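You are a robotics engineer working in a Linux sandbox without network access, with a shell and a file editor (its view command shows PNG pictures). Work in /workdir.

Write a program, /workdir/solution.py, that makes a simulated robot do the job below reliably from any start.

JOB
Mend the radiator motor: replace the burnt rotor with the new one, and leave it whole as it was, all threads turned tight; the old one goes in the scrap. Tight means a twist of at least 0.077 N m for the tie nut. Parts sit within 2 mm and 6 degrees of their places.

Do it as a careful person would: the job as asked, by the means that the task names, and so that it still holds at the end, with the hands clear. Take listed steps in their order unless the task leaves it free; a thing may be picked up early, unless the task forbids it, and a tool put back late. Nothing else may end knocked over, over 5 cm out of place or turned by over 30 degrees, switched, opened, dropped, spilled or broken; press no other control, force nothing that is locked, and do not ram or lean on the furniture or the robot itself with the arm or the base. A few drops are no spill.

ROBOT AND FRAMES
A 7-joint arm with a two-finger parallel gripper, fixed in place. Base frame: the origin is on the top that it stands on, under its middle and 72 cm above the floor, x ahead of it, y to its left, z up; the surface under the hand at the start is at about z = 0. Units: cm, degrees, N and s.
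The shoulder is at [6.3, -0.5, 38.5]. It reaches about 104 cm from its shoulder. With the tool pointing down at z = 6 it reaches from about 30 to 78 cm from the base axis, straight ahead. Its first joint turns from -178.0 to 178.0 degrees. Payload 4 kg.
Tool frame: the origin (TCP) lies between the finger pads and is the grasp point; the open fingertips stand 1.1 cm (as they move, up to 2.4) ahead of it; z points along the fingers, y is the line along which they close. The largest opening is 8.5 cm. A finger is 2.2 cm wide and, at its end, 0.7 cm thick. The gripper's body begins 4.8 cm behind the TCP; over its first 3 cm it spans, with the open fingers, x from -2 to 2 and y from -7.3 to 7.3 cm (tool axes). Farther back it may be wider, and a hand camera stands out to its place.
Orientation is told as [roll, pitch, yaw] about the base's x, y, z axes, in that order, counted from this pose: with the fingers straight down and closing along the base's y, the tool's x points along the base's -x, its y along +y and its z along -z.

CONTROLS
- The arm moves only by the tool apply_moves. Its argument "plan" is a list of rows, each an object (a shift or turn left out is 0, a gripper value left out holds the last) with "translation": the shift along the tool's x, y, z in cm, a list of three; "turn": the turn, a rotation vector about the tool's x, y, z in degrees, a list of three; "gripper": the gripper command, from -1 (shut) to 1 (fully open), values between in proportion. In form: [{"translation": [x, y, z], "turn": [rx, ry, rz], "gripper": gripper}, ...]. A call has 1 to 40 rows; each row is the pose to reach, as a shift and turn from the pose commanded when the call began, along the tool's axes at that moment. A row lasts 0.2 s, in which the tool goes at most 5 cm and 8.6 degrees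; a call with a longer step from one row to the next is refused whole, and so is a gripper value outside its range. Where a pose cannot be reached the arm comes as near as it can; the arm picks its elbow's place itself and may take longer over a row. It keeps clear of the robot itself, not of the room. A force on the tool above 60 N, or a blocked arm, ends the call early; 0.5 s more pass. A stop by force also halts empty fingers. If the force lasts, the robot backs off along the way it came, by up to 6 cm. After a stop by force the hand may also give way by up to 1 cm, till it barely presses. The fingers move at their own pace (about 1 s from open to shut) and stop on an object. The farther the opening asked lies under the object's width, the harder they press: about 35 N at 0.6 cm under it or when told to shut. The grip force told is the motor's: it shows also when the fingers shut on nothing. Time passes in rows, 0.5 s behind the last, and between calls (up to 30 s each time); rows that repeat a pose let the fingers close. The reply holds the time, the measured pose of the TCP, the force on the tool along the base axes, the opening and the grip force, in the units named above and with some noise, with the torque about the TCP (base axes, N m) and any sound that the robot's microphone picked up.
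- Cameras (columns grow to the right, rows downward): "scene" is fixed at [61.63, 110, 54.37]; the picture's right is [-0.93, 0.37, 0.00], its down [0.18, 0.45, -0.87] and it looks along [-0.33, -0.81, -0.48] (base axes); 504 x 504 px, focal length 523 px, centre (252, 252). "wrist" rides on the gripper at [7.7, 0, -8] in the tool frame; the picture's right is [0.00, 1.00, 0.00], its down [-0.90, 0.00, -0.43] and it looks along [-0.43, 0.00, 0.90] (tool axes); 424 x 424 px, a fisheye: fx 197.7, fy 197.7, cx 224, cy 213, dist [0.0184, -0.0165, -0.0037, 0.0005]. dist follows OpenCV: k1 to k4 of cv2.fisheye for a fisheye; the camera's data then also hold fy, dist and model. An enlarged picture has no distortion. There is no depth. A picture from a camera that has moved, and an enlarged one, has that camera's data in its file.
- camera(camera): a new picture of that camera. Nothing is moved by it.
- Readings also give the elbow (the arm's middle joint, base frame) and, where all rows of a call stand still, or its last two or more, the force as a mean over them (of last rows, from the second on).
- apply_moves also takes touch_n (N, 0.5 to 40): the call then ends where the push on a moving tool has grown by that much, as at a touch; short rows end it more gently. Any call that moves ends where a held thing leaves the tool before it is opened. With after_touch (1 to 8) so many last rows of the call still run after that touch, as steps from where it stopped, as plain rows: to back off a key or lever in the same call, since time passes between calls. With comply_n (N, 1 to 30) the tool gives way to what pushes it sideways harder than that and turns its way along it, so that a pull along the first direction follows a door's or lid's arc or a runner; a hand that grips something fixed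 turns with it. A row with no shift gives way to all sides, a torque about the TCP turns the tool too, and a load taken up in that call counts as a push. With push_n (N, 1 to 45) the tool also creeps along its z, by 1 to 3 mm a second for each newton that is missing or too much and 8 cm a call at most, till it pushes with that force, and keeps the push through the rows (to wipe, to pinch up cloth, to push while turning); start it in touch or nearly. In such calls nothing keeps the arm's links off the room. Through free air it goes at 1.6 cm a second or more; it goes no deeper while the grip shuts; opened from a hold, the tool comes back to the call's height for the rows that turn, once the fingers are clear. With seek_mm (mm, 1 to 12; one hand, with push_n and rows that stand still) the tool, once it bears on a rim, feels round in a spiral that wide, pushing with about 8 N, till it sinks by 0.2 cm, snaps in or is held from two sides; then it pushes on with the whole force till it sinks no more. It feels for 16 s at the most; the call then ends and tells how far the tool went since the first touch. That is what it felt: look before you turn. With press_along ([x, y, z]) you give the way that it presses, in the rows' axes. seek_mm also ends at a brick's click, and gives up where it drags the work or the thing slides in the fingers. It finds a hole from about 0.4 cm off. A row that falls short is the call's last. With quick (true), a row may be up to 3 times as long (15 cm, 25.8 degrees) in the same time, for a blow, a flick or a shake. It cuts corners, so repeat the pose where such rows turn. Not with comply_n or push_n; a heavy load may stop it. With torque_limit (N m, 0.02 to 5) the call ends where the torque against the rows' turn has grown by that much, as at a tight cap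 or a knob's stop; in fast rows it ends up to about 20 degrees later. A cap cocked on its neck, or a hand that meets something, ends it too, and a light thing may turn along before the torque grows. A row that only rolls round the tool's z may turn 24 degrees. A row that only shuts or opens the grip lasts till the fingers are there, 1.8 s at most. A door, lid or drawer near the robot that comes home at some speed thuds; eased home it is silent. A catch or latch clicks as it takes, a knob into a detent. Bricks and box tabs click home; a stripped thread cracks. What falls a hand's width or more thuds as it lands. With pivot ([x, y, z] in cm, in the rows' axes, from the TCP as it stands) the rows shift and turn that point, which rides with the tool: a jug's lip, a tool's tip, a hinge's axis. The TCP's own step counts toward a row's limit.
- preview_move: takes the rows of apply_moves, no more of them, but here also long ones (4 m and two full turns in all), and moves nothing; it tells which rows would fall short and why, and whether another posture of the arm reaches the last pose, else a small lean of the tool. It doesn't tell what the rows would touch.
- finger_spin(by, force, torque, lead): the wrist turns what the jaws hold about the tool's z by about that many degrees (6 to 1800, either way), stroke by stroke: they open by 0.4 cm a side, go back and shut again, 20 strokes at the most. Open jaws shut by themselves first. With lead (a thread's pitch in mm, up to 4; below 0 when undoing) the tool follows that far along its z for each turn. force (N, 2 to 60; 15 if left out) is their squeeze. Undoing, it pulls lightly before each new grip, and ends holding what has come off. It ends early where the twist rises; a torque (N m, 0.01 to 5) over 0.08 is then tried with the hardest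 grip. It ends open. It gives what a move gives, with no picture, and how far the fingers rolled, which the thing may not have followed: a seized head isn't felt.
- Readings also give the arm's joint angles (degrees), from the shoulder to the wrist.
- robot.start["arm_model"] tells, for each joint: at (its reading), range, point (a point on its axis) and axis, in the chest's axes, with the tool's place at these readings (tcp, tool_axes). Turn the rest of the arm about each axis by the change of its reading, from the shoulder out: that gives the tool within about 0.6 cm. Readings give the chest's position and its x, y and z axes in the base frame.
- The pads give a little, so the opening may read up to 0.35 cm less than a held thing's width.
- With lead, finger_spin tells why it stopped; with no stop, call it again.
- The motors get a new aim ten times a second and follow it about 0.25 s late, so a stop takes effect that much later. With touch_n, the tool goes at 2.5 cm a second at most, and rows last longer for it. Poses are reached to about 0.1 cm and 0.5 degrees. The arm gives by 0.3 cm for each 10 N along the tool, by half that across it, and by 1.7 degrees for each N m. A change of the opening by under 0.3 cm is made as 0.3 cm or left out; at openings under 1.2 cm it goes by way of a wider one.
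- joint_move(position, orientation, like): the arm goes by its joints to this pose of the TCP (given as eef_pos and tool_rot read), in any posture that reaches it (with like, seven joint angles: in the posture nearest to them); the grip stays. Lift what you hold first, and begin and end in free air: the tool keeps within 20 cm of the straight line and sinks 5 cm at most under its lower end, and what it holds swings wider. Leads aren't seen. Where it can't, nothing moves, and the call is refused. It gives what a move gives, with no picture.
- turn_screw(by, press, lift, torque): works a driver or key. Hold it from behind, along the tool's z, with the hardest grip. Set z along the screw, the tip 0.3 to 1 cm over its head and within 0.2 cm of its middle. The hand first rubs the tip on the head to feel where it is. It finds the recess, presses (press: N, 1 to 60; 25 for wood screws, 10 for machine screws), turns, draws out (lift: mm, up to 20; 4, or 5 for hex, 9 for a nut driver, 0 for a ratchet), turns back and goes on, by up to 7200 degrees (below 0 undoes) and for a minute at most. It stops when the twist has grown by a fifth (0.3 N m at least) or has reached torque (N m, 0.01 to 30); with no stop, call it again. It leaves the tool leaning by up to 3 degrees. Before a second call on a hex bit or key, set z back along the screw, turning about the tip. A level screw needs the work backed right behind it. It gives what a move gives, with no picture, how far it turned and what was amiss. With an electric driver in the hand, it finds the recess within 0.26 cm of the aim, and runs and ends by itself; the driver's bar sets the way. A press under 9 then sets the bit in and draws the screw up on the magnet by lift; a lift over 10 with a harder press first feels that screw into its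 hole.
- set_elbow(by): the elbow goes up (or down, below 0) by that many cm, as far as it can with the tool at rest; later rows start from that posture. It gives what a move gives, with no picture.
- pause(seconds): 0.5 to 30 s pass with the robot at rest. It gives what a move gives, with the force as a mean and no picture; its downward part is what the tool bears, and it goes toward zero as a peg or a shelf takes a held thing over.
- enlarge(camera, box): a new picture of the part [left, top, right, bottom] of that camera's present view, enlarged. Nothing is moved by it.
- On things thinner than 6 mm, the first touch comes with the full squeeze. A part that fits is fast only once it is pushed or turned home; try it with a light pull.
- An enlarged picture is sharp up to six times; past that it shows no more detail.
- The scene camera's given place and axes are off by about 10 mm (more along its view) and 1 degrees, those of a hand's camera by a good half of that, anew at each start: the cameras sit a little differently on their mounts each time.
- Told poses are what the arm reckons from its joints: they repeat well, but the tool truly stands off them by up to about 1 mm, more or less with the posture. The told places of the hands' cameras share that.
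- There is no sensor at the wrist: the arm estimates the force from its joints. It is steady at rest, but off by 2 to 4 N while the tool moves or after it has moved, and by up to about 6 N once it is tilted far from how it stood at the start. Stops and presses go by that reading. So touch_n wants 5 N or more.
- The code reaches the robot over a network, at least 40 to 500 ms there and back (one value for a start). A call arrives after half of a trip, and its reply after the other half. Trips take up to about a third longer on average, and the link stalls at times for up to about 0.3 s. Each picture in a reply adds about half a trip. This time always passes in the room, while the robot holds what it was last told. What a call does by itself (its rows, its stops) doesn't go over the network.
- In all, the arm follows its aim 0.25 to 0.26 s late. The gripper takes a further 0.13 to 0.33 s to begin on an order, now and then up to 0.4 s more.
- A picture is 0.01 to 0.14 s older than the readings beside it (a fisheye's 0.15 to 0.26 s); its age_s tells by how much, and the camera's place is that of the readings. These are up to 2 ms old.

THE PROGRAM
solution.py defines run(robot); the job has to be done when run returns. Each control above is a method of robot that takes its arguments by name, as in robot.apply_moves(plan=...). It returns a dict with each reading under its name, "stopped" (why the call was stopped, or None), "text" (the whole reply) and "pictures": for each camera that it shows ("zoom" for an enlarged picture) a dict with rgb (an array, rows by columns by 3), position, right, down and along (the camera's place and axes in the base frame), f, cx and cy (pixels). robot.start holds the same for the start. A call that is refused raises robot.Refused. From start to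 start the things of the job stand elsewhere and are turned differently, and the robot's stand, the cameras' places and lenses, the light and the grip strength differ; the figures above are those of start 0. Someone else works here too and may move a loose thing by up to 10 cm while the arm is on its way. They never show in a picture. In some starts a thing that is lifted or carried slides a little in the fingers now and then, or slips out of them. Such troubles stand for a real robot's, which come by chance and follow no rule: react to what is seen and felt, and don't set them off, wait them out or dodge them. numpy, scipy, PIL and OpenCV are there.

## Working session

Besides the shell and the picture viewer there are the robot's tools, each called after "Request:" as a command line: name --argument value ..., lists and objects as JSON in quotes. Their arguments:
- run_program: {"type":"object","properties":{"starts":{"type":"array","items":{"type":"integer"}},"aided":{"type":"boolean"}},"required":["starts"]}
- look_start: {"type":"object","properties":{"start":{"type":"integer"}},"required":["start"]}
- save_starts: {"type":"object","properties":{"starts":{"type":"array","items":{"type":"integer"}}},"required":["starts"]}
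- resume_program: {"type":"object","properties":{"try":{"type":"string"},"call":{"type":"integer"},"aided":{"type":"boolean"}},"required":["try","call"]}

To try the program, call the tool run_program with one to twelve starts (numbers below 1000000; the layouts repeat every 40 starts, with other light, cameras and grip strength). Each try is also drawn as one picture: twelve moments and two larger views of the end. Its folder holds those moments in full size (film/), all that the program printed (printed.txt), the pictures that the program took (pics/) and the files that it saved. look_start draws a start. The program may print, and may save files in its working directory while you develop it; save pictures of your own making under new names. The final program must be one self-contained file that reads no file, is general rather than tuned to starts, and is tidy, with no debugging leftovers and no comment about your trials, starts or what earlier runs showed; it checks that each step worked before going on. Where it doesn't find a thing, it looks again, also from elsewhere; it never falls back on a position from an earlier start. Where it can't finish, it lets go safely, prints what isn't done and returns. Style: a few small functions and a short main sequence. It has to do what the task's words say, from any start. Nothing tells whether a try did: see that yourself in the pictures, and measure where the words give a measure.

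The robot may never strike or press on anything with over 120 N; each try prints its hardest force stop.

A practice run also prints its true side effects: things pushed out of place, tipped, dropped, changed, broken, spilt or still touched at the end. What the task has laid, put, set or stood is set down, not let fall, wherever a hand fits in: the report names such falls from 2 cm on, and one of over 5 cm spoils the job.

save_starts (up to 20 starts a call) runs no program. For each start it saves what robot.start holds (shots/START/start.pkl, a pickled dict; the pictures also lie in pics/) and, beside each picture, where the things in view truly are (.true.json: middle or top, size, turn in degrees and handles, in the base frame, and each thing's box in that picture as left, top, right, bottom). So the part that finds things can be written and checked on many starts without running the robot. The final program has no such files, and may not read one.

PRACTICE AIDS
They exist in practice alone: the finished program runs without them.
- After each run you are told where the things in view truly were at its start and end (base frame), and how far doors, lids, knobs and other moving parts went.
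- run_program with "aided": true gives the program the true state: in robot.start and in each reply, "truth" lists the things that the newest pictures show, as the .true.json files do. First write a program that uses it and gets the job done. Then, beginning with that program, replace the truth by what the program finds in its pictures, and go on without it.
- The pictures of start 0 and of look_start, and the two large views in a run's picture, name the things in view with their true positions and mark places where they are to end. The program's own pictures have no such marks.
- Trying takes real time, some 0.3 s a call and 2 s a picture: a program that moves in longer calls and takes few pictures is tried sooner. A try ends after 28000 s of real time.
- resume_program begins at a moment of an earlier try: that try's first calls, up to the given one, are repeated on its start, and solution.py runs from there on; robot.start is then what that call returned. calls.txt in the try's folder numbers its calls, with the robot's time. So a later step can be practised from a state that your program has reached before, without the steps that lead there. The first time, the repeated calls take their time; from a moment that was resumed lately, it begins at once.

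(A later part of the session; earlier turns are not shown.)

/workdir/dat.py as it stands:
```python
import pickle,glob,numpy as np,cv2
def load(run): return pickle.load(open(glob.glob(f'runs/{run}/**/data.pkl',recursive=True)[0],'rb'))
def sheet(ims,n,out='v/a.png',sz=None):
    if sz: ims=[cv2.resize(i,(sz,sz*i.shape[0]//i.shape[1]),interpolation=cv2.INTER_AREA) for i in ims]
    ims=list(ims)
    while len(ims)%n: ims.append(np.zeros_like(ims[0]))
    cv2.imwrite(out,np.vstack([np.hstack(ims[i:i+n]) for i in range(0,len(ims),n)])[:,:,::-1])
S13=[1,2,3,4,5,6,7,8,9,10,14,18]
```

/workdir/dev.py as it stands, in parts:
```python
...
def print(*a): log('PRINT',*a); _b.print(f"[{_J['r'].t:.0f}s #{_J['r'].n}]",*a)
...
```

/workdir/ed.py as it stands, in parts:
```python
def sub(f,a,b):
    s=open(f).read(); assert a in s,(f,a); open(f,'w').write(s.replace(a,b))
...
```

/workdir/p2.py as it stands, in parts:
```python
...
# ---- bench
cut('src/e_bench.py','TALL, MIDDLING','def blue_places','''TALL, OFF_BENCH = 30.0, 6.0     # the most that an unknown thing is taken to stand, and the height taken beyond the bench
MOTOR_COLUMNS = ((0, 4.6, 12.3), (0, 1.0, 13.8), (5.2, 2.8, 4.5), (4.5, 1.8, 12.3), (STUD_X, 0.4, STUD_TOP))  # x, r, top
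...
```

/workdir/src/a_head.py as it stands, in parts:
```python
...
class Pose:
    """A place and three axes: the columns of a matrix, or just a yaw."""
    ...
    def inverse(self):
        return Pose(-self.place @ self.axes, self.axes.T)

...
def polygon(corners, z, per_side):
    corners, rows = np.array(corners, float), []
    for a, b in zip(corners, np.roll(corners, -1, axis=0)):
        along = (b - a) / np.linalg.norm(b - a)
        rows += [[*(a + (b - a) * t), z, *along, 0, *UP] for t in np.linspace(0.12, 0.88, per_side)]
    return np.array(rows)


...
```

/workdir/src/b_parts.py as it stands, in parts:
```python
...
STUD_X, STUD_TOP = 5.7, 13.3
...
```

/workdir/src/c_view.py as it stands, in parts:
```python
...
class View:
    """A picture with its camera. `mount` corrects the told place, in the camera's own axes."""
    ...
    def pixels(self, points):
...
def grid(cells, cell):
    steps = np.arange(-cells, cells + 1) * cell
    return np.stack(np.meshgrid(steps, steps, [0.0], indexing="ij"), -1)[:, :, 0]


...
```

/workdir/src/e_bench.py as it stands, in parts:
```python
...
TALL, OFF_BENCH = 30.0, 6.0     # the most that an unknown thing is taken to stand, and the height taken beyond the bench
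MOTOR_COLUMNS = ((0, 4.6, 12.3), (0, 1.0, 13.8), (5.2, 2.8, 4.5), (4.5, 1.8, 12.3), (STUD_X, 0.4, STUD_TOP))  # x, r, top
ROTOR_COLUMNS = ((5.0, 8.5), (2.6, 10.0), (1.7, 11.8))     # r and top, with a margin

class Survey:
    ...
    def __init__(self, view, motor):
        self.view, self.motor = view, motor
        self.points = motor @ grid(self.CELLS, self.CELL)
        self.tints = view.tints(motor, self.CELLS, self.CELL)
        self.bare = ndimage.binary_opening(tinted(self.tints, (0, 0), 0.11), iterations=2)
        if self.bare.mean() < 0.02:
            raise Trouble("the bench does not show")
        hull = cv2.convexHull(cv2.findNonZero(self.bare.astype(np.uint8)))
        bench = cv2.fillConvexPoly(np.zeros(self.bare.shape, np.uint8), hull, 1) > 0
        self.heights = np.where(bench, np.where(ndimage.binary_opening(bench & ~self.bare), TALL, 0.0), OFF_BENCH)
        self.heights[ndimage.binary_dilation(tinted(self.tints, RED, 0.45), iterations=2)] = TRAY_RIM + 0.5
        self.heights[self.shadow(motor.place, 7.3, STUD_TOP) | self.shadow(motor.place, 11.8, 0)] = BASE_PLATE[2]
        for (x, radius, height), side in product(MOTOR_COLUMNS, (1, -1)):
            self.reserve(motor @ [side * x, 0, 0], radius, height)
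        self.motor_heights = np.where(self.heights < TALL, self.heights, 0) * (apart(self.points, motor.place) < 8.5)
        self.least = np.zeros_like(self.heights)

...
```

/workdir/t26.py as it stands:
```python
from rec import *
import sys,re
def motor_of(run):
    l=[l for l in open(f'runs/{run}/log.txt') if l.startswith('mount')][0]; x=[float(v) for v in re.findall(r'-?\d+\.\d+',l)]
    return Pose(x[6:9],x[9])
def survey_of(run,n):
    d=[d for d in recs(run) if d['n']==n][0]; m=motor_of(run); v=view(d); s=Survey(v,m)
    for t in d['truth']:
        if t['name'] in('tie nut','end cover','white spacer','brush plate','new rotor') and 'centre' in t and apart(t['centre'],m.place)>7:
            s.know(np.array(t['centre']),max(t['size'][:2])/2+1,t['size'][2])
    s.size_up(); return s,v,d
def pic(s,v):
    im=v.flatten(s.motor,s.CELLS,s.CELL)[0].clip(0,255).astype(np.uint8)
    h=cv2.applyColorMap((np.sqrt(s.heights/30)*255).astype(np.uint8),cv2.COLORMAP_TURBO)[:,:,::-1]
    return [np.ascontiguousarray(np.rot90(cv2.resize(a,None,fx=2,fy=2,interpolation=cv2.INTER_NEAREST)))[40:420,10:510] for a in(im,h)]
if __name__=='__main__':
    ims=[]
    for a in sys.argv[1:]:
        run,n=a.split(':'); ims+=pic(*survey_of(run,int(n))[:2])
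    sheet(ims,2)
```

```bash
cd /workdir && cat src/c_view.py src/d_hand.py; cat t35.py; cat t36.py; cat build.sh
```

```text
# ---------------------------------------------------------------- pictures

class View:
    """A picture with its camera. `mount` corrects the told place, in the camera's own axes."""

    def __init__(self, picture, mount=np.zeros(6)):
        self.picture = picture
        self.rgb = picture["rgb"].astype(np.float32)
        told = Pose(picture["position"], np.column_stack([picture[k] for k in ("right", "down", "along")]))
        self.camera = told.nudged(mount)
        self.focal = np.array([picture["f"], picture.get("fy", picture["f"])])
        self.centre = np.array([picture["cx"], picture["cy"]])
        self.usable = np.ones(self.rgb.shape[:2], np.uint8)

    def pixels(self, points):
        local = self.camera.inverse() @ points
        side, depth = local[..., :2], local[..., 2:]
        if self.picture.get("model") != "fisheye":
            return side / np.maximum(depth, 0.1) * self.focal + self.centre
        radius = np.linalg.norm(side, axis=-1, keepdims=True) + 1e-9
        angle = np.arctan2(radius, depth)
        bent = angle * (1 + sum(k * angle ** (2 * i + 2) for i, k in enumerate(self.picture["dist"])))
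        return np.where(angle < 1.12, side / radius * bent, 1e3) * self.focal + self.centre

    def pixel_size(self, point):
        return float(np.linalg.norm(point - self.camera.place) / self.focal[0])

    def hide(self, corners):
        """Leaves out what lies behind the body with these corners."""
        cv2.fillConvexPoly(self.usable, cv2.convexHull(np.clip(self.pixels(corners), -9999, 9999).astype(np.int32)), 0)

    def sample(self, image, pixels, how=cv2.INTER_LINEAR):
        pixels = np.clip(pixels - 0.5, -9, 9999).astype(np.float32)
        return cv2.remap(image, pixels[..., 0], pixels[..., 1], how)

    def shows(self, pixels):
        return self.sample(self.usable, pixels, cv2.INTER_NEAREST) > 0

    def facing(self, outline, pose):
        """The rows of an outline that are turned toward the camera."""
        sight = (pose.inverse() @ self.camera.place) - outline[:, :3]
        slant = (sight * outline[:, 6:]).sum(1) / np.linalg.norm(np.cross(sight, outline[:, 3:6]), axis=1)
        return outline[(slant > 0) & (slant < 1.2)]

    def shadow(self, outline, pose, plane):
        """An outline as cast from the camera on a level plane: its points, and normals that cancel an edge's angle."""
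        outline, eye = self.facing(outline, pose), self.camera.place - plane.place
        rays = pose @ np.array([outline[:, :3], outline[:, :3] + 0.02 * outline[:, 3:6]]) - self.camera.place
        points, ahead = (eye - rays * eye[2] / rays[..., 2:])[..., :2]
        return points, -np.exp(-2j * np.angle((ahead - points) @ [1, 1j])).astype(np.complex64)

    def flatten(self, plane, cells, cell):
        """The xy plane of a pose as seen square on, and where it shows; the first index runs along x."""
        pixels = self.pixels(plane @ grid(cells, cell))
        blur = np.clip(0.4 * cell / self.pixel_size(plane.place), 0.3, 6)
        return self.sample(cv2.GaussianBlur(self.rgb, (0, 0), float(blur)), pixels), self.shows(pixels)

    @cached_property
    def bench_colour(self):
        everywhere = chroma(cv2.blur(self.rgb, (5, 5))).reshape(-1, 2)
        greenish = everywhere[(everywhere[:, 0] < -0.02) & (everywhere[:, 1] < -0.02)]
        return np.median(greenish, axis=0) if len(greenish) else np.nan

    def tints_at(self, points):
        return chroma(self.sample(cv2.blur(self.rgb, (3, 3)), self.pixels(points)[None]))[0] - self.bench_colour

    def tints(self, plane, cells, cell):
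        """The tints on the xy plane of a pose; not a number where it doesn't show."""
        image, shown = self.flatten(plane, cells, cell)
        return np.where(shown[..., None], chroma(cv2.GaussianBlur(image, (0, 0), 0.7)) - self.bench_colour, np.nan)


def grid(cells, cell):
    steps = np.arange(-cells, cells + 1) * cell
    return np.stack(np.meshgrid(steps, steps, [0.0], indexing="ij"), -1)[:, :, 0]


def chroma(image):
    logs = np.log(image + 6)
    return logs[..., [0, 2]] - logs[..., [1]]


def tinted(tints, tint, margin):
    return np.linalg.norm(tints - tint, axis=-1) < margin


def peaks(scores, width, least):
    """The indices of the local maxima above `least`, the highest first."""
    found = np.argwhere((scores == ndimage.maximum_filter(scores, width)) & (scores > least))
    return sorted(map(tuple, found), key=lambda index: -scores[index])


def edge_field(image, shown):
    """Edges as complex numbers: a strength from 0 to 1, and twice the angle of the normal."""
    smooth = cv2.GaussianBlur(np.sqrt(image + 4), (0, 0), 0.8)
    along_x, along_y = np.gradient(smooth, axis=(0, 1))
    field = ((along_x + 1j * along_y) ** 2).sum(-1)
    field = field / (np.abs(field) + 0.06) * ndimage.binary_erosion(shown, iterations=2)
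    return ndimage.gaussian_filter(field, 0.6).astype(np.complex64)


def match(view, outline, near, doubt, turn):
    """Slides the outline level, up to `doubt` and `turn` from the pose `near`: (best pose, score up to 1)."""
    middle = Pose(near @ view.facing(outline, near)[:, :3].mean(0))
    cell = 2 * view.pixel_size(middle.place)
    turns = np.linspace(-turn, turn, 1 + 2 * int(np.ceil(np.radians(turn) * size_of(outline) / cell / 1.5)))
    poses = [middle @ spin(yaw) @ middle.inverse() @ near for yaw in turns]
    shadows = [view.shadow(outline, pose, middle) for pose in poses]
    span, rim = int(doubt / cell), int(max(np.abs(points).max() for points, _ in shadows) / cell) + 2
    field, best = edge_field(*view.flatten(middle, span + rim, cell)), (near, -1.0)
    for pose, (points, normals) in zip(poses, shadows):
        score = sum((field[i:i + 2 * span + 1, j:j + 2 * span + 1] * normal).real
                    for (i, j), normal in zip(np.rint(points / cell).astype(int) + rim, normals)) / len(points)
        i, j = np.unravel_index(score.argmax(), score.shape)
        if score[i, j] > best[1]:
            best = (pose.shifted([(i - span) * cell, (j - span) * cell, 0]), float(score[i, j]))
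    return best


def edge_points(view, outline, pose, reach):
    """Seeks the real edge across each outline point: (model points, edge pixels, normals, weights)."""
    pixels = view.pixels(pose @ outline[:, :3])
    tangents = view.pixels(pose @ (outline[:, :3] + 0.02 * outline[:, 3:6])) - pixels
    tangents /= np.linalg.norm(tangents, axis=1, keepdims=True) + 1e-9
    normals = tangents[:, ::-1] * [1, -1]
    steps = np.arange(-reach - 2, reach + 2.01, 0.5)
    lines = pixels[:, None] + steps[None, :, None] * normals[:, None]
    profile = np.mean([view.sample(view.rgb, lines + k * tangents[:, None]) for k in range(-2, 3)], axis=0)
    slope = np.linalg.norm(ndimage.gaussian_filter1d(profile, 1.5, axis=1, order=1), axis=2) * 2
    crest = (slope[:, 1:-1] >= slope[:, :-2]) & (slope[:, 1:-1] > slope[:, 2:])
    merit = crest * np.minimum(slope[:, 1:-1], 25) * np.exp(-0.5 * (steps[1:-1] / (0.6 * reach)) ** 2)
    rows, k = np.arange(len(pixels)), merit.argmax(1) + 1
    left, top, right = slope[rows, k - 1], slope[rows, k], slope[rows, k + 1]
    offset = steps[k] + 0.25 * (left - right) / np.minimum(left - 2 * top + right, -1e-6)
    good = (merit.max(1) > 1.0) & (top > 2.5) & view.shows(lines).all(1)
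    return outline[good, :3], (pixels + offset[:, None] * normals)[good], normals[good], np.minimum(top / 8, 1)[good]


def refine(view, outline, pose, slack):
    """Fits the outline to the edges: (pose, share of the outline that lies on an edge).

    `slack` tells how far the pose may stray in height, in tilt and in yaw; 0 holds it fixed.
    """
    outline, step = view.facing(outline, pose), np.zeros(6)
    middle = Pose(pose @ outline[:, :3].mean(0))

    def moved(free):
        return middle.nudged(free * [1, 1, slack[0], slack[1], slack[1], slack[2]]) @ middle.inverse() @ pose

    def misfit(free, points, pixels, normals, weights):
        gaps = ((view.pixels(moved(free) @ points) - pixels) * normals).sum(1)
        return np.r_[gaps * weights, free]

    for reach in (6, 4, 2.5, 2.5):
        found = edge_points(view, outline, moved(step), reach)
        fit = least_squares(misfit, step, bounds=(-3, 3), args=found, loss="cauchy", f_scale=reach / 4)
        step = fit.x
    return moved(step), float((np.abs(fit.fun[:-6]) < 1.0).sum() / len(outline))


# ---------------------------------------------------------------- the hand

TURNED_OVER = np.diag([-1.0, 1.0, -1.0])
SHOULDER = np.array([6.0, 0.0, 38.5])
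UPPER_ARM, FOREARM, WRIST = 42.08, 31.43, 30.96
JOINT_RANGES = np.array([(-172, 172), (-120, 120), (-170, 170), (12, 145), (-170, 170), (-30, 111), (-170, 170)])
FULLY_OPEN = 8.5
CLEAR = 17.5        # the height at which fingertips and carried things cross the bench in a move by the joints
OVER_STUDS = 14.4   # and in a straight move


def posture(pose):
    """The joint angles that give a pose of the hand, with the elbow on top."""
    def corner(a, b, across):
        return np.degrees(np.arccos(np.clip((a * a + b * b - across * across) / (2 * a * b), -1, 1)))

    wrist = pose @ (UP * WRIST) - SHOULDER
    span = np.linalg.norm(wrist)
    elbow = 180 - corner(UPPER_ARM, FOREARM, span)
    shoulder = np.degrees(np.arccos(wrist[2] / span)) - corner(UPPER_ARM, span, FOREARM)
    forearm = (spin(bearing(wrist)) @ lean(shoulder + elbow)).axes
    a, b, c = Rotation.from_matrix(forearm.T @ pose.axes @ TURNED_OVER).as_euler("ZYZ", degrees=True)
    if abs(a) > 90:
        a, b, c = wrap(a + 180), -b, c + 180
    return np.array([bearing(wrist), shoulder, 0, elbow, -a, b, wrap(180 - c)])


def strain(pose):
    """For each joint, 0 in the middle of its range and 1 at its end."""
    ranges = JOINT_RANGES.copy()
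    if pose.tilt > 8:
        ranges[5, 0] = 8    # with the wrist straight, a leaning hand would swing the elbow out
    return np.abs(posture(pose) - ranges.mean(1)) / np.diff(ranges)[:, 0] * 2


def finger_boxes(opening):
    """The spans along x, y and z of the boxes that hold the two fingers."""
    half = opening / 2
    tip = 3.3 - np.sqrt(5.715 ** 2 - (half - 0.62) ** 2)
    boxes = [(1.15, 0.0, 0.75, 0.0, 4.0), (1.2, 0.3, 1.6, 1.8, 6.0), (2.0, 0.0, 3.2, 4.5, 7.0)]
    return [[(-x, x), (side * (half + inner), side * (half + outer)), (tip + low, tip + high)]
            for x, inner, outer, low, high in boxes for side in (1, -1)]


def hand_points(opening):
    """Points that fill the fingers, their links, the things that are mounted on the hand, and the wrist."""
    links = 6.0 + 0.16 * opening
    boxes = finger_boxes(opening) + [[(-2, 2), (-links, links), (5.5, 9)], [(-10.2, -4), (-1.5, 1.5), (7.3, 12.5)],
                                     [(-8.2, -3.5), (-4.9, 4.9), (13, 17)], [(3.5, 5.7), (-1.8, 1.8), (8.2, 12.6)]]
    points = [(x, y, z) for xs, ys, zs in boxes for z in zs
              for x, y in product(*(np.linspace(a, b, 2 + int(abs(b - a) / 1.7)) for a, b in (xs, ys)))]
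    return np.vstack([points] + [circle(4.0 if z < 20 else 4.7, z, count=14)[:, :3] for z in np.arange(9.5, 35, 2)])


def swept_points(opening):
    """Points that the hand fills as it grips, backs out and looks at a part."""
    return np.vstack([hand_points(opening) + way for way in ([0, 0, 0], [0, 0, 2], [2.5, 0, 4.3])])


class Hand:
    """The robot's hand: `pose` is where it is measured, `aim` where it was told to be."""

    def __init__(self, robot):
        self.robot, self.part, self.mount, self.bench_colour = robot, None, np.zeros(6), None
        self.note(robot.start)
        self.aim = self.first_pose = self.pose

    def note(self, reply):
        """Takes in the readings of a reply, and tells why the call was stopped."""
        self.pose = Pose(reply["eef_pos"], Rotation.from_euler("xyz", reply["tool_rot"], degrees=True).as_matrix())
        self.opening, self.joints = reply["grip_width"], reply["joint angles"]
        if reply["stopped"]:
            self.aim = self.pose
        if self.part and self.opening < self.part.width - 0.45:
            part = self.release()
            part.pose = Pose(part.pose.place, part.pose.yaw).at_height(0)
            raise Trouble(f"the {part.name} has left the fingers")
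        return reply["stopped"] or ""

    def release(self):
        part, self.part = self.part, None
        part.pose, part.held = self.pose @ part.held, None
        return part

    def rows(self, poses):
        ways = [self.aim.inverse() @ pose for pose in poses]
        return [{"translation": (TURNED_OVER @ way.place).tolist(), "turn": (TURNED_OVER @ turn_of(way.axes)).tolist()}
                for way in ways]

    def move(self, goal, step=4.0, touch=None):
        """Goes straight to the goal. With `touch`, tells whether it met something on the way."""
        start, way = self.aim, self.aim.inverse() @ goal
        way = np.r_[way.place, turn_of(way.axes)]
        count = int(np.clip(np.ceil(max(np.linalg.norm(way[:3]) / step, np.linalg.norm(way[3:]) / 8)), 1, 39))
        plan = self.rows([start.nudged(way * min(k / count, 1)) for k in range(1, count + 2)])
        stopped = self.note(self.robot.apply_moves(plan=plan, **({"touch_n": touch} if touch else {})))
        if "as was asked" in stopped:
            line = goal.place - start.place
            self.aim = goal.shifted(line * ((self.pose.place - goal.place) @ line) / (line @ line + 1e-9))
            return True
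        if stopped or np.linalg.norm(self.pose.place - goal.place) > 1.0:
            self.aim = self.pose
            raise Trouble(f"the arm did not reach its goal ({stopped or 'it fell short'})")
        self.aim = goal
        return False

    def approach(self, goal):
        """Goes gently to a goal where it should meet nothing."""
        if self.move(goal, step=0.5, touch=12) or self.pose.z > goal.z + 0.35:
            raise Trouble("the hand met something on its way")

    def route(self, goal, height):
        """The legs of a way up to a height, across and down to the goal; it turns the way that the wrist allows."""
        start, end = (pose.at_height(max(height, pose.z)) for pose in (self.aim, goal))
        roll = posture(end)[6] - self.joints[6]
        turn = roll + wrap(end.yaw - start.yaw - roll)
        shift, tip = end.place - start.place, turn_of(start.axes.T @ turned(-UP * turn) @ end.axes)
        count = int(np.ceil(max(abs(turn) / 50, np.linalg.norm(tip) / 20, np.linalg.norm(shift) / 20)))
        legs = [Pose(start.place + shift * t, turned(UP * turn * t) @ start.axes @ turned(tip * t))
                for t in np.linspace(0, 1, count + 1)]
        return legs[int(start.z == self.aim.z):] + [goal] * (goal.z < end.z)

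    def follow(self, legs):
        """Goes leg by leg. The elbow swings out as the hand turns, so it is put back on top."""
        for leg in legs:
            self.move(leg)
            if abs(self.joints[2]) > 15 and abs(self.joints[6]) < 150:
                self.note(self.robot.set_elbow(by=30))

    def carry(self, goals):
        """Takes the held part to one of the goals, if it can in a straight move just over the studs; tells to which."""
        if not goals:
            raise Trouble(f"there is no place within reach for the {self.part.name}")
        for goal in goals:
            legs = self.route(goal, OVER_STUDS + self.part.grip)
            if not legs or "would fall short" not in self.robot.preview_move(plan=self.rows(legs)):
                self.follow(legs)
                return goal
        self.fly(goals[0])
        return goals[0]

    def rise(self):
        """Goes straight up till the fingers and their load are clear of everything."""
        lowest = CLEAR + (self.part.grip if self.part else 2.4)
        if self.aim.z < lowest - 0.3:
            self.move(self.aim.at_height(lowest))
        return lowest

    def swing(self, goal):
        """Goes to the goal by the joints; tells whether there was a way."""
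        angles = Rotation.from_matrix(goal.axes).as_euler("xyz", degrees=True).tolist()
        try:
            reply = self.robot.joint_move(position=goal.place.tolist(), orientation=angles, like=posture(goal).tolist())
        except self.robot.Refused:
            return False
        if self.note(reply):
            raise Trouble("the arm was stopped on its way")
        self.aim = goal
        return True

    def fly(self, goal):
        """Goes up, across by the joints, and down to the goal."""
        height = max(goal.z, self.rise())
        choices = [goal.at_height(height + more) for more in (0, 5, 12)]
        if not any(self.swing(above) for above in choices if strain(above).max() < 1):
            raise Trouble("a place is out of the arm's reach")
        if goal.z < self.aim.z:
            self.approach(goal)
        else:
            self.move(goal)

    def lower(self, z):
        """Goes straight down till the held part bears; tells by how much the hand is still above the height z."""
        for touch in (6, 8, 11):
            if self.aim.z > z + 1.2:
                self.move(self.aim.at_height(z + 0.8), step=0.45, touch=touch)
            self.move(self.aim.at_height(z - 0.3), step=0.15, touch=touch)
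            if self.pose.z < z + 0.15:
                break
        return self.pose.z - z

    def feel_for_hole(self):
        self.note(self.robot.apply_moves(plan=[{}] * 2, push_n=8, seek_mm=3))
        self.aim = self.pose

    def grip(self, opening):
        command = float(np.clip(2 * opening / FULLY_OPEN - 1, -1, 1))
        self.note(self.robot.apply_moves(plan=[{"gripper": command}] * 2))

    def twist(self, by, **more):
        """Turns a nut along its thread, and tells why that stopped."""
        stopped = self.note(self.robot.finger_spin(by=by, force=25, lead=float(np.sign(by)), **more))
        self.aim = self.pose
        return stopped

    def view(self, picture):
        view = View(picture, self.mount)
        for box in finger_boxes(self.opening):
            view.hide(self.pose @ list(product(*box)))
        return view

    def look(self):
        view = self.view(self.robot.camera(camera="wrist")["pictures"]["wrist"])
        self.bench_colour = view.bench_colour
        return view

    def zoom(self, point, radius):
        """An enlarged picture of what lies within `radius` of the point."""
        wide = View(self.robot.start["pictures"]["wrist"], self.mount)
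        point = self.first_pose @ (self.pose.inverse() @ point)
        size = wide.rgb.shape[0]
        half = int(np.clip(radius / wide.pixel_size(point), size / 12, size / 3))
        u, v = np.clip(wide.pixels(point), half, size - half).astype(int).tolist()
        view = self.view(self.robot.enlarge(camera="wrist", box=[u - half, v - half, u + half, v + half])["pictures"]["zoom"])
        view.bench_colour = self.bench_colour
        return view


from t32 import *
import rec
def clean(j,part,g):
    f=g@swept_points(part.width+1.6); s=j.survey
    return max((s.read(s.motor_heights,f)-f[:,2]).max(),0)
def test(tag):
    rng=np.random.default_rng(0); res=[]
    for run in ('028_start4','028_start9','028_start22','028_start23','028_start30','028_start29'):
        j=J_[run]; 
        for k in range(40):
            part=j.parts[0 if k%2 else 3]
            while True:
                xy=rng.uniform([-14,-12],[14,12])
                if np.hypot(*xy)>5.6 and np.hypot(abs(xy[0])-5.2,xy[1])>3.5 and (j.survey.read(j.survey.heights,j.motor@[*xy,0])<0.9): break
            p=j.motor@Pose([*xy,0],rng.uniform(0,360)); p=p.at_height(j.floor(p.place))
            G=grips(j,part,p,j.motor.yaw+90)
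            res.append((k%2,p.z>0,len(G)>0,any(clean(j,part,g)<0.2 for g in G[:5]),bool(G) and clean(j,part,G[0])<0.2))
    r=np.array(res,float)
    print(tag,*[f"| {'nut' if n else 'spacer'} {'plate' if b else 'bench'} n{int(m.sum())} any {r[m,2].mean():.2f} clean5 {r[m,3].mean():.2f} first {r[m,4].mean():.2f}" for n in (1,0) for b in (0,1) for m in [(r[:,0]==n)&(r[:,1]==b)]])
J_={run:job_at(run,70) for run in ('028_start4','028_start9','028_start22','028_start23','028_start30','028_start29')}
test(sys.argv[1])
from rec import *
ims=[]
for pic,mount,p,yaw in pickle.load(open('runs/032_start9/motor.pkl','rb')):
    v=View(pic,mount); m=Pose(p,yaw); im=pic['rgb'].copy()
    for s in(1,-1):
        im=draw(v,circle(2.8,4.5,5.2*s,60),m,(255,255,0),im)
    im=draw(v,polygon([(9,6.5),(-9,6.5),(-9,-6.5),(9,-6.5)],0.8,20),m,(255,0,255),im)
    ims.append(cv2.resize(im,(500,500)))
sheet(ims[:4],2)
# usage: build.sh [dev] [extra python line]
cat src/[a-z]_*.py > solution.py
if [ "$1" = dev ]; then cat dev.py >> solution.py; echo "$2" >> solution.py; fi
python -c "import solution" && rm -f log.txt; wc -l solution.py
```

```bash
cd /workdir && cat rec.py | head -60; cat t32.py; cat x4.py; ls runs/032_start9 | head
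```

```text
import glob,pickle,json,time
for f in sorted(glob.glob('src/[a-z]_*.py')): exec(open(f).read())
from dat import sheet
np.set_printoptions(precision=3,suppress=True,linewidth=170)
OUT={'tie nut':NUT,'end cover':COVER,'white spacer':SPACER,'brush plate':PLATE,'rotor':ROTOR,'scrap tray':TRAY}
def recs(run):
    D=pickle.load(open(f'runs/{run}/data.pkl','rb'))
    for d in D:
        d['pic']['rgb']=cv2.imdecode(d['pic']['rgb'],1); d['run']=run
        d['hand']=Pose(d['p'],Rotation.from_euler('xyz',d['rot'],degrees=True).as_matrix())
    return D
def allrecs(pat): return [d for r in sorted(glob.glob('runs/'+pat)) for d in recs(r[5:])]
def view(d):
    v=View(d['pic'],d['mount'])
    for box in finger_boxes(d['w']): v.hide(d['hand']@list(product(*box)))
    return v
def draw(v,outline,pose,col=(255,0,255),im=None):
    if im is None:
        im=v.picture['rgb'].copy(); e=v.usable^cv2.erode(v.usable,np.ones((3,3),np.uint8)); im[e>0]=(0,255,255)
    for u,w in np.clip(v.pixels(pose@outline[:,:3]),-999,999): cv2.circle(im,(int((u-.5)*16),int((w-.5)*16)),14,col,-1,cv2.LINE_AA,4)
    return im
def label(im,t):
    im=np.ascontiguousarray(im); cv2.putText(im,t,(3,14),0,0.5,(0,0,0),3); cv2.putText(im,t,(3,14),0,0.5,(255,255,0),1); return im
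def shown(d):
    v=view(d); im=draw(v,NUT[:0],Pose([0,0,0])); t=f"{d['run'][9:]}#{d['n']} {d['who'].split('<')[1] if '<' in d['who'] else d['who']}"
    if d['fits']:
        f=d['fits'][-1]; o=OUT.get(f[1]); t+=' '+' '.join(f'{g[6]:.2f}' for g in d['fits'][-2:])
        if o is not None: im=draw(v,o,Pose(f[4],f[5]),im=im)
    return label(im,t)
def tru(d,name,near=None):
    T=[t for t in d['truth'] if t['name']==name and 'centre' in t]
    if not T: return None
    return T[0] if near is None else min(T,key=lambda t:np.linalg.norm(np.array(t['centre'])-near))
from rec import *
from t26 import *
import sys
class J(Job):
    def __init__(s,m): s.parts=motor_parts(); s.motor=m; s.bumped=[]
def job_at(run,n):
    d=[d for d in recs(run) if d['n']<=n and d['who'].startswith('look<take_survey')][-1]; m=motor_of(run); j=J(m)
    s=j.survey=Survey(view(d),m); r=j.parts[-1]
    for _,p in blobs(s.view,m@r.middle,40,r)[:1]: r.pose=Pose(p).at_height(0); s.know(p,4.8,11)
    for t in d['truth']:
        if t['name'] in('tie nut','end cover','white spacer','brush plate') and 'centre' in t and apart(t['centre'],m.place)>7:
            s.know(np.array(t['centre']),max(t['size'][:2])/2+1,t['size'][2])
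    s.size_up(); return j
if __name__=='__main__':
    ims=[]
    for run,n,k,xyz,yaw in [('026_start4',705,3,(-11.45,6.4,0),0),('026_start4',769,3,(-5.8,6.7,0),0),('026_start4',806,3,(-8.9,11.8,0),0),('026_start4',950,3,(-12.5,12.6,0),0),('026_start27',479,0,(-12.15,-3.86,0),-100.4),('026_start39',639,3,(-1,-13.76,0),0),('026_start9',300,0,(7,-3.6,0.8),-68.8),('026_start9',270,0,(22.4,19.3,0),0)]:
        j=job_at(run,n); part=j.parts[k]; p=j.motor@Pose(xyz,yaw); j.survey.know(p@part.middle,part.radius+1,1.0)
        G=grips(j,part,p,j.motor.yaw+90); print(run,n,len(G),[(round(wrap(g.yaw-j.motor.yaw)),round(g.tilt)) for g in G[:6]])
        if n in(705,479,639,270):
            s=j.survey; a=pic(s,s.view); s.heights=s.least.clip(0,30); ims+=[a[0],pic(s,s.view)[1]]
    sheet(ims,2)

def run(robot):
    job=Job(robot); find_motor(job); hand=job.hand; out=[]
    for x,y,z,turn in ((0,-9,14,0),(10,-9,14,45),(12,-2,16,80),(-9,-9,14,-45),(-12,-2,16,-80)):
      with suppress(Trouble):
        hand.fly(job.over_motor(x,y,z+3,turn)); hand.look(); v=hand.zoom(job.motor@[x/3,y/3,4],10); out.append((v.picture,hand.mount,job.motor.place,job.motor.yaw))
    hand.rise()
    import pickle; pickle.dump(out,open('motor.pkl','wb'))
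calls.txt
film
film.png
motor.pkl
pics
printed.txt
solution.py
```

```bash
cd /workdir && cat > t37.py <<'E'
from rec import *
ims=[]
def box(x0,x1,y0,y1,z):
    return polygon([(x1,y1),(x0,y1),(x0,y0),(x1,y0)],z,12)
for pic,mount,p,yaw in pickle.load(open('runs/032_start9/motor.pkl','rb')):
    v=View(pic,mount); m=Pose(p,yaw); im=cv2.resize(pic['rgb'],None,fx=1,fy=1).copy()
    print(pic['rgb'].shape, np.round(m.inverse()@v.camera.place,1))
    ims.append(cv2.resize(im,(640,640),interpolation=cv2.INTER_CUBIC))
sheet(ims[:4],2)
E
python t37.py
```

```text
(424, 424, 3) [ -0.1 -17.3  25.4]
(424, 424, 3) [ 15.7 -15.   25.5]
(424, 424, 3) [20.1 -3.7 27.5]
(424, 424, 3) [-14.9 -14.7  25.4]
(424, 424, 3) [-20.1  -3.2  27.4]
```

View /workdir/v/a.png

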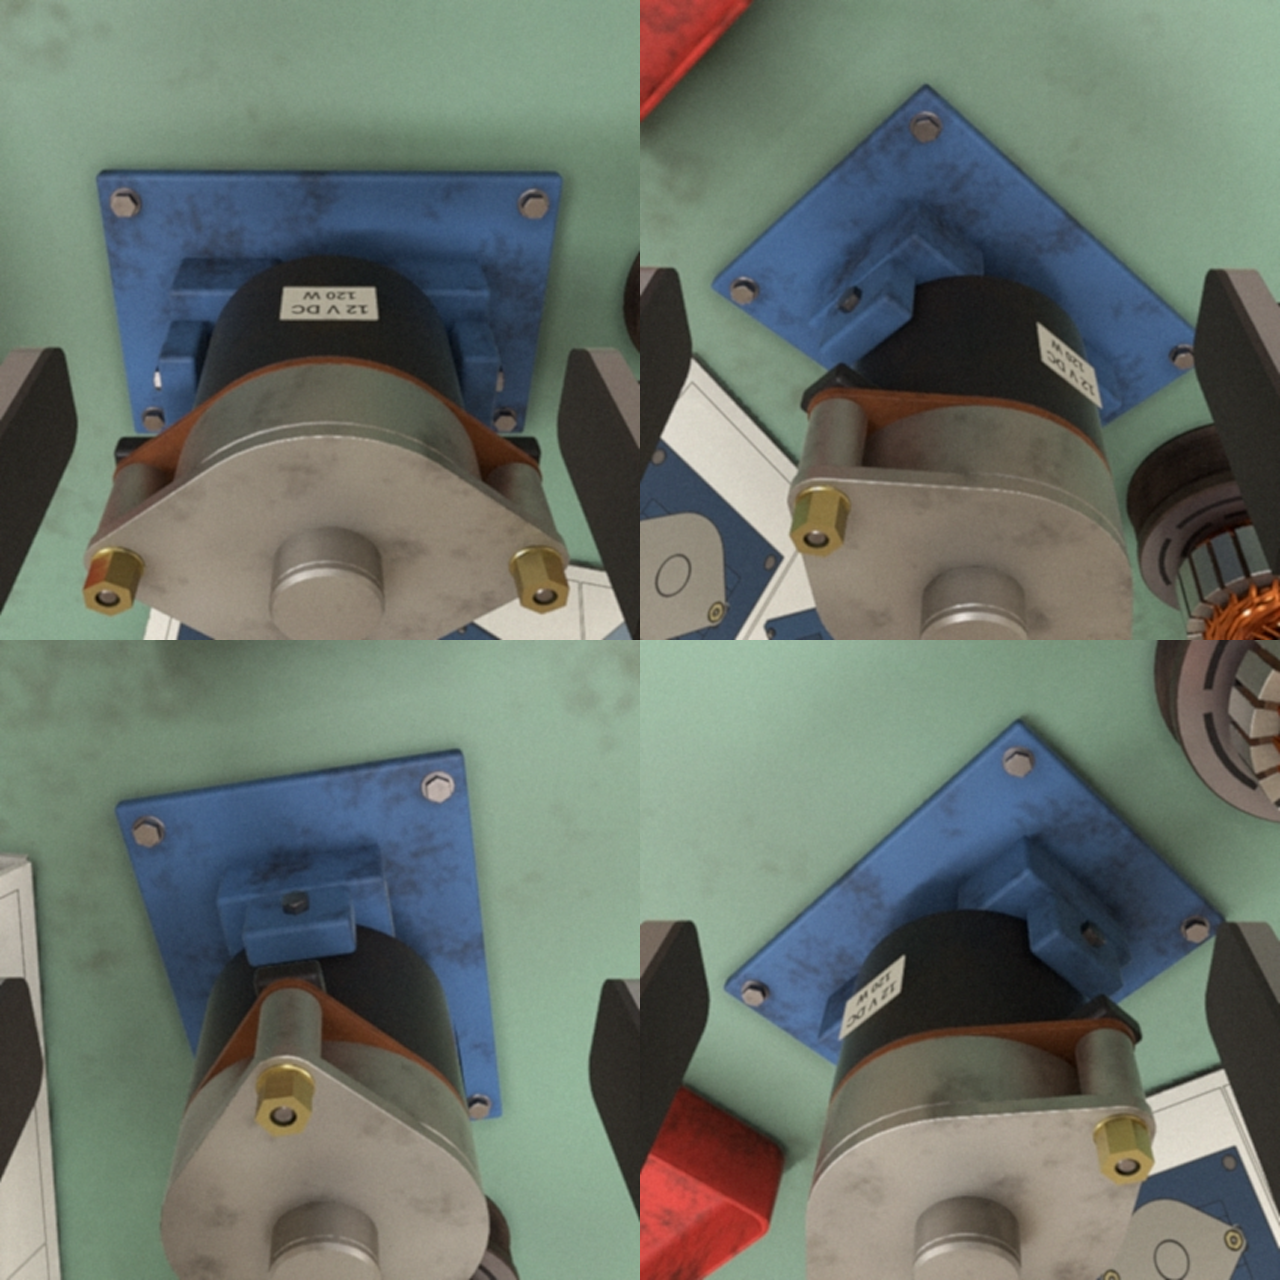

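```bash
cd /workdir && cat > t37.py <<'E'
from rec import *
P=pickle.load(open('runs/032_start9/motor.pkl','rb'))
V=[(View(pic,mount),Pose(p,yaw)) for pic,mount,p,yaw in P]
def tri(obs):
    f=lambda x: np.concatenate([V[i][0].pixels(V[i][1]@x)-np.array(uv)*424/640 for i,uv in obs])
    r=least_squares(f,[0,0,3.]); return np.round(r.x,2),np.round(np.abs(r.fun).max(),1)
print('cradle',tri([(1,(274,237)),(2,(383,233))]),tri([(1,(274,237)),(0,(171,291))]),tri([(1,(274,237)),(0,(489,291))]),tri([(3,(391,230)),(0,(489,291))]),tri([(3,(391,230)),(0,(171,291))]))
print('jaw',tri([(1,(247,285)),(2,(355,280))]),tri([(1,(247,285)),(0,(160,358))]),tri([(3,(424,282)),(0,(498,360))]))
print('ear',tri([(1,(204,367)),(2,(321,332))]),tri([(1,(204,367)),(0,(118,446))]))
print('bolt',tri([(1,(286,127)),(0,(124,204))]),tri([(1,(286,127)),(2,(438,147))]))
print('jawbolt',tri([(1,(212,300)),(2,(295,263))]))
E
python t37.py
```

```text
cradle (array([ 6.05, -2.97,  3.35]), np.float64(1.9)) (array([ 5.9 , -2.91,  3.25]), np.float64(0.7)) (array([-20.24,  30.99, -53.9 ]), np.float64(12.1)) (array([-5.92, -2.9 ,  3.22]), np.float64(1.1)) (array([ 24.71,  39.84, -69.31]), np.float64(14.7))
jaw (array([ 5.99, -1.96,  5.49]), np.float64(3.1)) (array([ 6.  , -1.7 ,  5.27]), np.float64(3.5)) (array([-6.02, -1.43,  5.18]), np.float64(1.6))
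ear (array([ 6.47, -0.97,  8.77]), np.float64(1.7)) (array([ 6.56, -0.98,  8.84]), np.float64(1.9))
bolt (array([ 7.96, -5.44,  0.94]), np.float64(0.5)) (array([ 7.91, -5.41,  0.8 ]), np.float64(0.1))
jawbolt (array([6.08, 0.07, 4.36]), np.float64(0.3))
```

```bash
cd /workdir && cat ed.py && python t35.py before && cp -r src src_032 && python - <<'E'
from ed import *
sub('src/e_bench.py',"MOTOR_COLUMNS = ((0, 4.6, 12.3), (0, 1.0, 13.8), (5.2, 2.8, 4.5), (4.5, 1.8, 12.3), (STUD_X, 0.4, STUD_TOP))  # x, r, top\n",
"VICE_BLOCKS = ((6.1, 3.1, 3.3), (6.2, 1.8, 5.3))    # half length, half width, top\nMOTOR_COLUMNS = ((0, 4.6, 12.3), (0, 1.5, 13.8), (4.5, 1.8, 12.3), (STUD_X, 0.9, STUD_TOP))     # x, r, top\n")
sub('src/e_bench.py',"        for (x, radius, height), side in product(MOTOR_COLUMNS, (1, -1)):\n",
"        for *reach, top in VICE_BLOCKS:\n            self.heights[(np.abs(grid(self.CELLS, self.CELL))[..., :2] < reach).all(-1)] = top\n        for (x, radius, height), side in product(MOTOR_COLUMNS, (1, -1)):\n")
E
python t35.py after
```

```text
def sub(f,a,b):
    s=open(f).read(); assert a in s,(f,a); open(f,'w').write(s.replace(a,b))
def cut(f,a,b,new=''):
    s=open(f).read(); i=s.index(a); j=s.index(b,i); open(f,'w').write(s[:i]+new+s[j:])
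before | nut bench n102 any 0.93 clean5 0.83 first 0.74 | nut plate n18 any 0.56 clean5 0.44 first 0.28 | spacer bench n97 any 0.96 clean5 0.90 first 0.85 | spacer plate n23 any 0.74 clean5 0.70 first 0.52
after | nut bench n102 any 0.93 clean5 0.86 first 0.76 | nut plate n18 any 0.67 clean5 0.39 first 0.28 | spacer bench n97 any 0.96 clean5 0.91 first 0.86 | spacer plate n23 any 0.74 clean5 0.70 first 0.35
```

```bash
cd /workdir && cat x3.py; cat dev.py; cat lg.sh
```

```text
# ---- practice drill: let a part fall somewhere on a carry, then have the program fetch it
import random as _random
_TN={'first tie nut':'tie nut','second tie nut':'tie nut','spacer':'white spacer'}
def _where(job,part):
    job.robot.camera(camera='scene')
    T=_truth(_TN.get(part.name,part.name))
    T=[t for t in T if not any(o is not part and o.outline is part.outline and o.pose and np.linalg.norm(o.pose@o.middle-t['centre'])<0.6 for o in job.parts)]
    return f"{_f(job.motor.inverse()@T[0]['centre'],1)} t{T[0]['tilt']}" if T else 'unseen'
def _drill(job,part,rng,askew):
    hand=job.hand
    if not attempt(job,pick_squarely,part): return False
    t=rng.uniform(0.1,1); seat=job.seat(part).place
    goal=Pose(seat+(hand.aim.place-seat)*t,hand.aim.yaw).at_height(OVER_STUDS+part.grip)
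    if askew:
        st=lean(48); st=st.shifted(-(st@part.held@part.middle)+UP*1.2); h=rng.uniform(0.5,3)
        spots=[p for p in job.survey.free_spots(part,st,part.held,job.over_motor(rng.uniform(-20,20),rng.uniform(-5,15),17,rng.uniform(-60,60))) if (job.motor.inverse()@p.place)[1]>-13 or rng.random()<0.3]
        try: hand.carry([p.shifted(UP*h) for p in spots])
        except Trouble as e: print('drill',e)
    else: hand.follow(hand.route(goal,goal.z))
    hand.release(); hand.grip(part.width+1.6); job.robot.pause(seconds=2)
    part.pose=Pose(part.pose.place,part.pose.yaw).at_height(0)
    hand.rise(); t0=job.robot.t; n0=job.robot.n; w=_where(job,part)
    if '-7' in w.split(']')[0].split()[-1] or '-6' in w.split(']')[0].split()[-1]: print('DRILL floor',part.name,w); return False
    ok=attempt(job,pick_squarely,part) and attempt(job,park,part)
    print('DRILL',part.name,f'#{n0}','askew' if askew else f't={t:.1f}',w,'OK' if ok else 'FAILED',f'{job.robot.t-t0:.0f}s')
    return ok
def _run(robot):
    job=Job(robot); rng=_random.Random(int(abs(robot.start['eef_pos'][0])*1000)+_SEED)
    n1,n2,cover,spacer,plate,burnt,new=job.parts
    if not(attempt(job,find_motor) and attempt(job,park,n1)): return
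    for k in range(_N[0]):
        if not _drill(job,n1,rng,k%2==0): break
    if job.hand.part: return
    if not(attempt(job,park,n2) and attempt(job,park,cover) and attempt(job,park,spacer)): return
    for k in range(_N[1]):
        if not _drill(job,spacer,rng,k%2==0): break
    if job.hand.part: return
    for k in range(_N[2]):
        if not _drill(job,cover,rng,False): break
    if job.hand.part or not _N[3] or not attempt(job,park,plate): return
    for k in range(_N[3]):
        if not _drill(job,plate,rng,False): break
    attempt(job,clear_away)


# ================= development harness (not part of the final program) =================
import pickle as _pickle, time as _time, builtins as _b, traceback as _tb, sys as _sys
_LOG=open('log.txt','w'); _REC=[]; _J={}
def log(*a): _b.print(*a,file=_LOG,flush=True)
def print(*a): log('PRINT',*a); _b.print(f"[{_J['r'].t:.0f}s #{_J['r'].n}]",*a)
def _f(x,n=2): return '['+' '.join(f'{v:.{n}f}' for v in np.ravel(x))+']'
def _who():
    f=_sys._getframe(2); out=[]
    while f and len(out)<3:
        n=f.f_code.co_name
        if not n.startswith(('_','<')) and n not in('attempt','run','wrapped'): out.append(n)
        f=f.f_back
    return '<'.join(out)
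def _rel(p):
    j=_J.get('job'); 
    if j is None or j.motor is None: return f'{_f(p.place)} y{p.yaw:.1f} t{p.tilt:.1f}'
    q=j.motor.inverse()@p; return f'm{_f(q.place)} y{q.yaw:.1f} t{q.tilt:.1f}'
class _Robot:
    def __init__(s,r): s.r=r; s.start=r.start; s.Refused=r.Refused; s.n=0; s.t=0; s.truth=r.start.get('truth'); s.last=r.start
    def __getattr__(s,name):
        def _call(**kw):
            try: r=getattr(s.r,name)(**kw)
            except s.Refused as e: log('REFUSED',name,e,{k:v for k,v in kw.items() if k!='plan'}); raise
            s.n+=1
            if 'truth' in r: s.truth=r['truth']
            if 'eef_pos' in r:
                s.t=r['time']; s.last=r
            if name in('camera','enlarge'):
                pic=list(r['pictures'].values())[0]
                _REC.append(dict(n=s.n,who=_who(),pic={**pic,'rgb':cv2.imencode('.png',pic['rgb'])[1]},p=s.last['eef_pos'],rot=s.last['tool_rot'],w=s.last['grip_width'],truth=s.truth,mount=_J['job'].hand.mount.copy() if 'job' in _J else None,fits=[]))
            elif name=='preview_move':
                if 'would fall short' in r: log('PREVIEW',r['text'][:150])
            else:
                p=Pose(r['eef_pos'],Rotation.from_euler('xyz',r['tool_rot'],degrees=True).as_matrix())
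                extra=[l for l in r['text'].split('\n') if not l.startswith(('joints allow','stopped')) and l.split(':')[0] not in('time','eef_pos','tool_rot','wrist_force','ft_torque','grip_width','gripper_force','joint angles','elbow','chest position','chest axes','mean force','stopped','joints allow')]
                m=_J['job'].motor if 'job' in _J else None; ey=abs((m.inverse()@r['elbow'])[1]) if m else 0; el=f' ELBOW{ey:.0f}' if ey>33 else ''
                st=(r['stopped'] or '').replace("the force on the tool changed by as much as was asked; the commanded pose now lies on the row's line, as far along as the tool got",'TOUCH')
                log(f"#{s.n} {s.t:.0f}s {name[:6]} {_who()} {_rel(p)} F{_f(r['wrist_force'],0)} w{r['grip_width']} q{_f(np.array(r['joint angles'])[[2,6]],0)}{el}",st,*[e[:160] for e in extra if not e.startswith(('hardest','stops so far'))])
                if 'leant' in r['text']: print('LEANT',_who(),[l for l in extra if 'leant' in l])
            return r
        return _call
def _truth(name):
    T=_J['r'].truth or []
    return [t for t in T if t['name']==name and 'centre' in t]
_NAMES={id(NUT):'tie nut',id(NUT_TOP):'tie nut',id(COVER):'end cover',id(SPACER):'white spacer',id(PLATE):'brush plate',id(ROTOR):'rotor',id(SHAFT):'rotor',id(TRAY):'scrap tray'}
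def _cmp(outline,pose):
    n=_NAMES.get(id(outline),'?'); T=_truth(n) if n!='rotor' else _truth('new rotor')+_truth('burnt rotor')
    if not T or _J['job'].motor is None: return n
    h=T[0]['size'][2]/2; c=pose@(UP*h); t=min(T,key=lambda t:np.linalg.norm(c-t['centre']))
    return f"{n} err{_f((c-t['centre'])@_J['job'].motor.axes)} dyaw{wrap(pose.yaw-t['yaw'],60 if n=='tie nut' else 180):.1f} ttilt{t.get('tilt')}"
_match,_refine=match,refine
def match(view,outline,near,*a,**k):
    p,s=_match(view,outline,near,*a,**k); _REC[-1]['fits'].append(('match',_NAMES.get(id(outline)),near.place,near.axes,p.place,p.axes,s,a))
    if 'recognise' not in _who() and 'measure' not in _who(): log(f'   match #{_J["r"].n} {_who()} {_NAMES.get(id(outline))} score {s:.2f} {_rel(p)}')
    return p,s
def refine(view,outline,pose,slack,*a,**k):
    p,s=_refine(view,outline,pose,slack,*a,**k); _REC[-1]['fits'].append(('refine',_NAMES.get(id(outline)),pose.place,pose.axes,p.place,p.axes,s,slack))
    if 'recognise' not in _who() and 'measure' not in _who(): log(f'   refine share {s:.2f} {_rel(p)} {_cmp(outline,p)}')
    return p,s
_mih=measure_in_hand
def measure_in_hand(job,part,*a,**k):
    h=part.held; r=_mih(job,part,*a,**k); g=part.held
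    if g: log(f'   HELD {part.name} {_f(g.place)} moved {_f(g.place-h.place)} turned {_f(Rotation.from_matrix(g.axes@h.axes.T).as_rotvec(degrees=True),1)} share {max(f[6] for f in _REC[-1]["fits"] if f[0]=="refine"):.2f} {_cmp(part.outline,job.hand.pose@g)}')
    return r
_recognise=recognise
def recognise(job,part,guess,doubt):
    r=_recognise(job,part,guess,doubt); log(f'   RECOG {part.name} fit {r[1]:.2f} {_rel(r[0])} {_cmp(part.outline,r[0])}'); return r
_Job=Job
def Job(robot):
    _J['job']=_Job(robot); return _J['job']
_attempt=attempt
def attempt(job,step,*a):
    log('=====',step.__name__,*[p.name for p in a],f'real {_time.time()-_J["t0"]:.0f}')
    r=_attempt(job,step,*a)
    if step.__name__=='find_motor': log('mount',_f(job.hand.mount),'motor',_f(job.motor.place),round(job.motor.yaw,2))
    _pickle.dump(_REC,open('data.pkl','wb'))
    if _STOP==(step.__name__,*[p.name for p in a]): raise KeyboardInterrupt
    return r
_run=run
_STOP=None
def run(robot):
    _J['r']=_Robot(robot); _J['t0']=_time.time()
    try: _run(_J['r'])
    except KeyboardInterrupt: pass
    except Exception: log(_tb.format_exc()); _b.print(_tb.format_exc()[-200:])
    finally: _pickle.dump(_REC,open('data.pkl','wb')); log('real',_time.time()-_J['t0'])
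# lg.sh run from to [width] : compact log
awk "/$2/,/$3/" runs/$1/log.txt | sed -e "s/ *joints allow.*//" -e 's/apply_ move<//' -e 's/apply_ //' -e 's/measure<//' | grep -v "${5:-^#[0-9]* [0-9]*s \(rise\|grip<hover\|joint_\|fly\|settle\)}" | cut -c1-${4:-130}
```

```bash
cd /workdir && sh build.sh dev
```

```text
1300 solution.py
```

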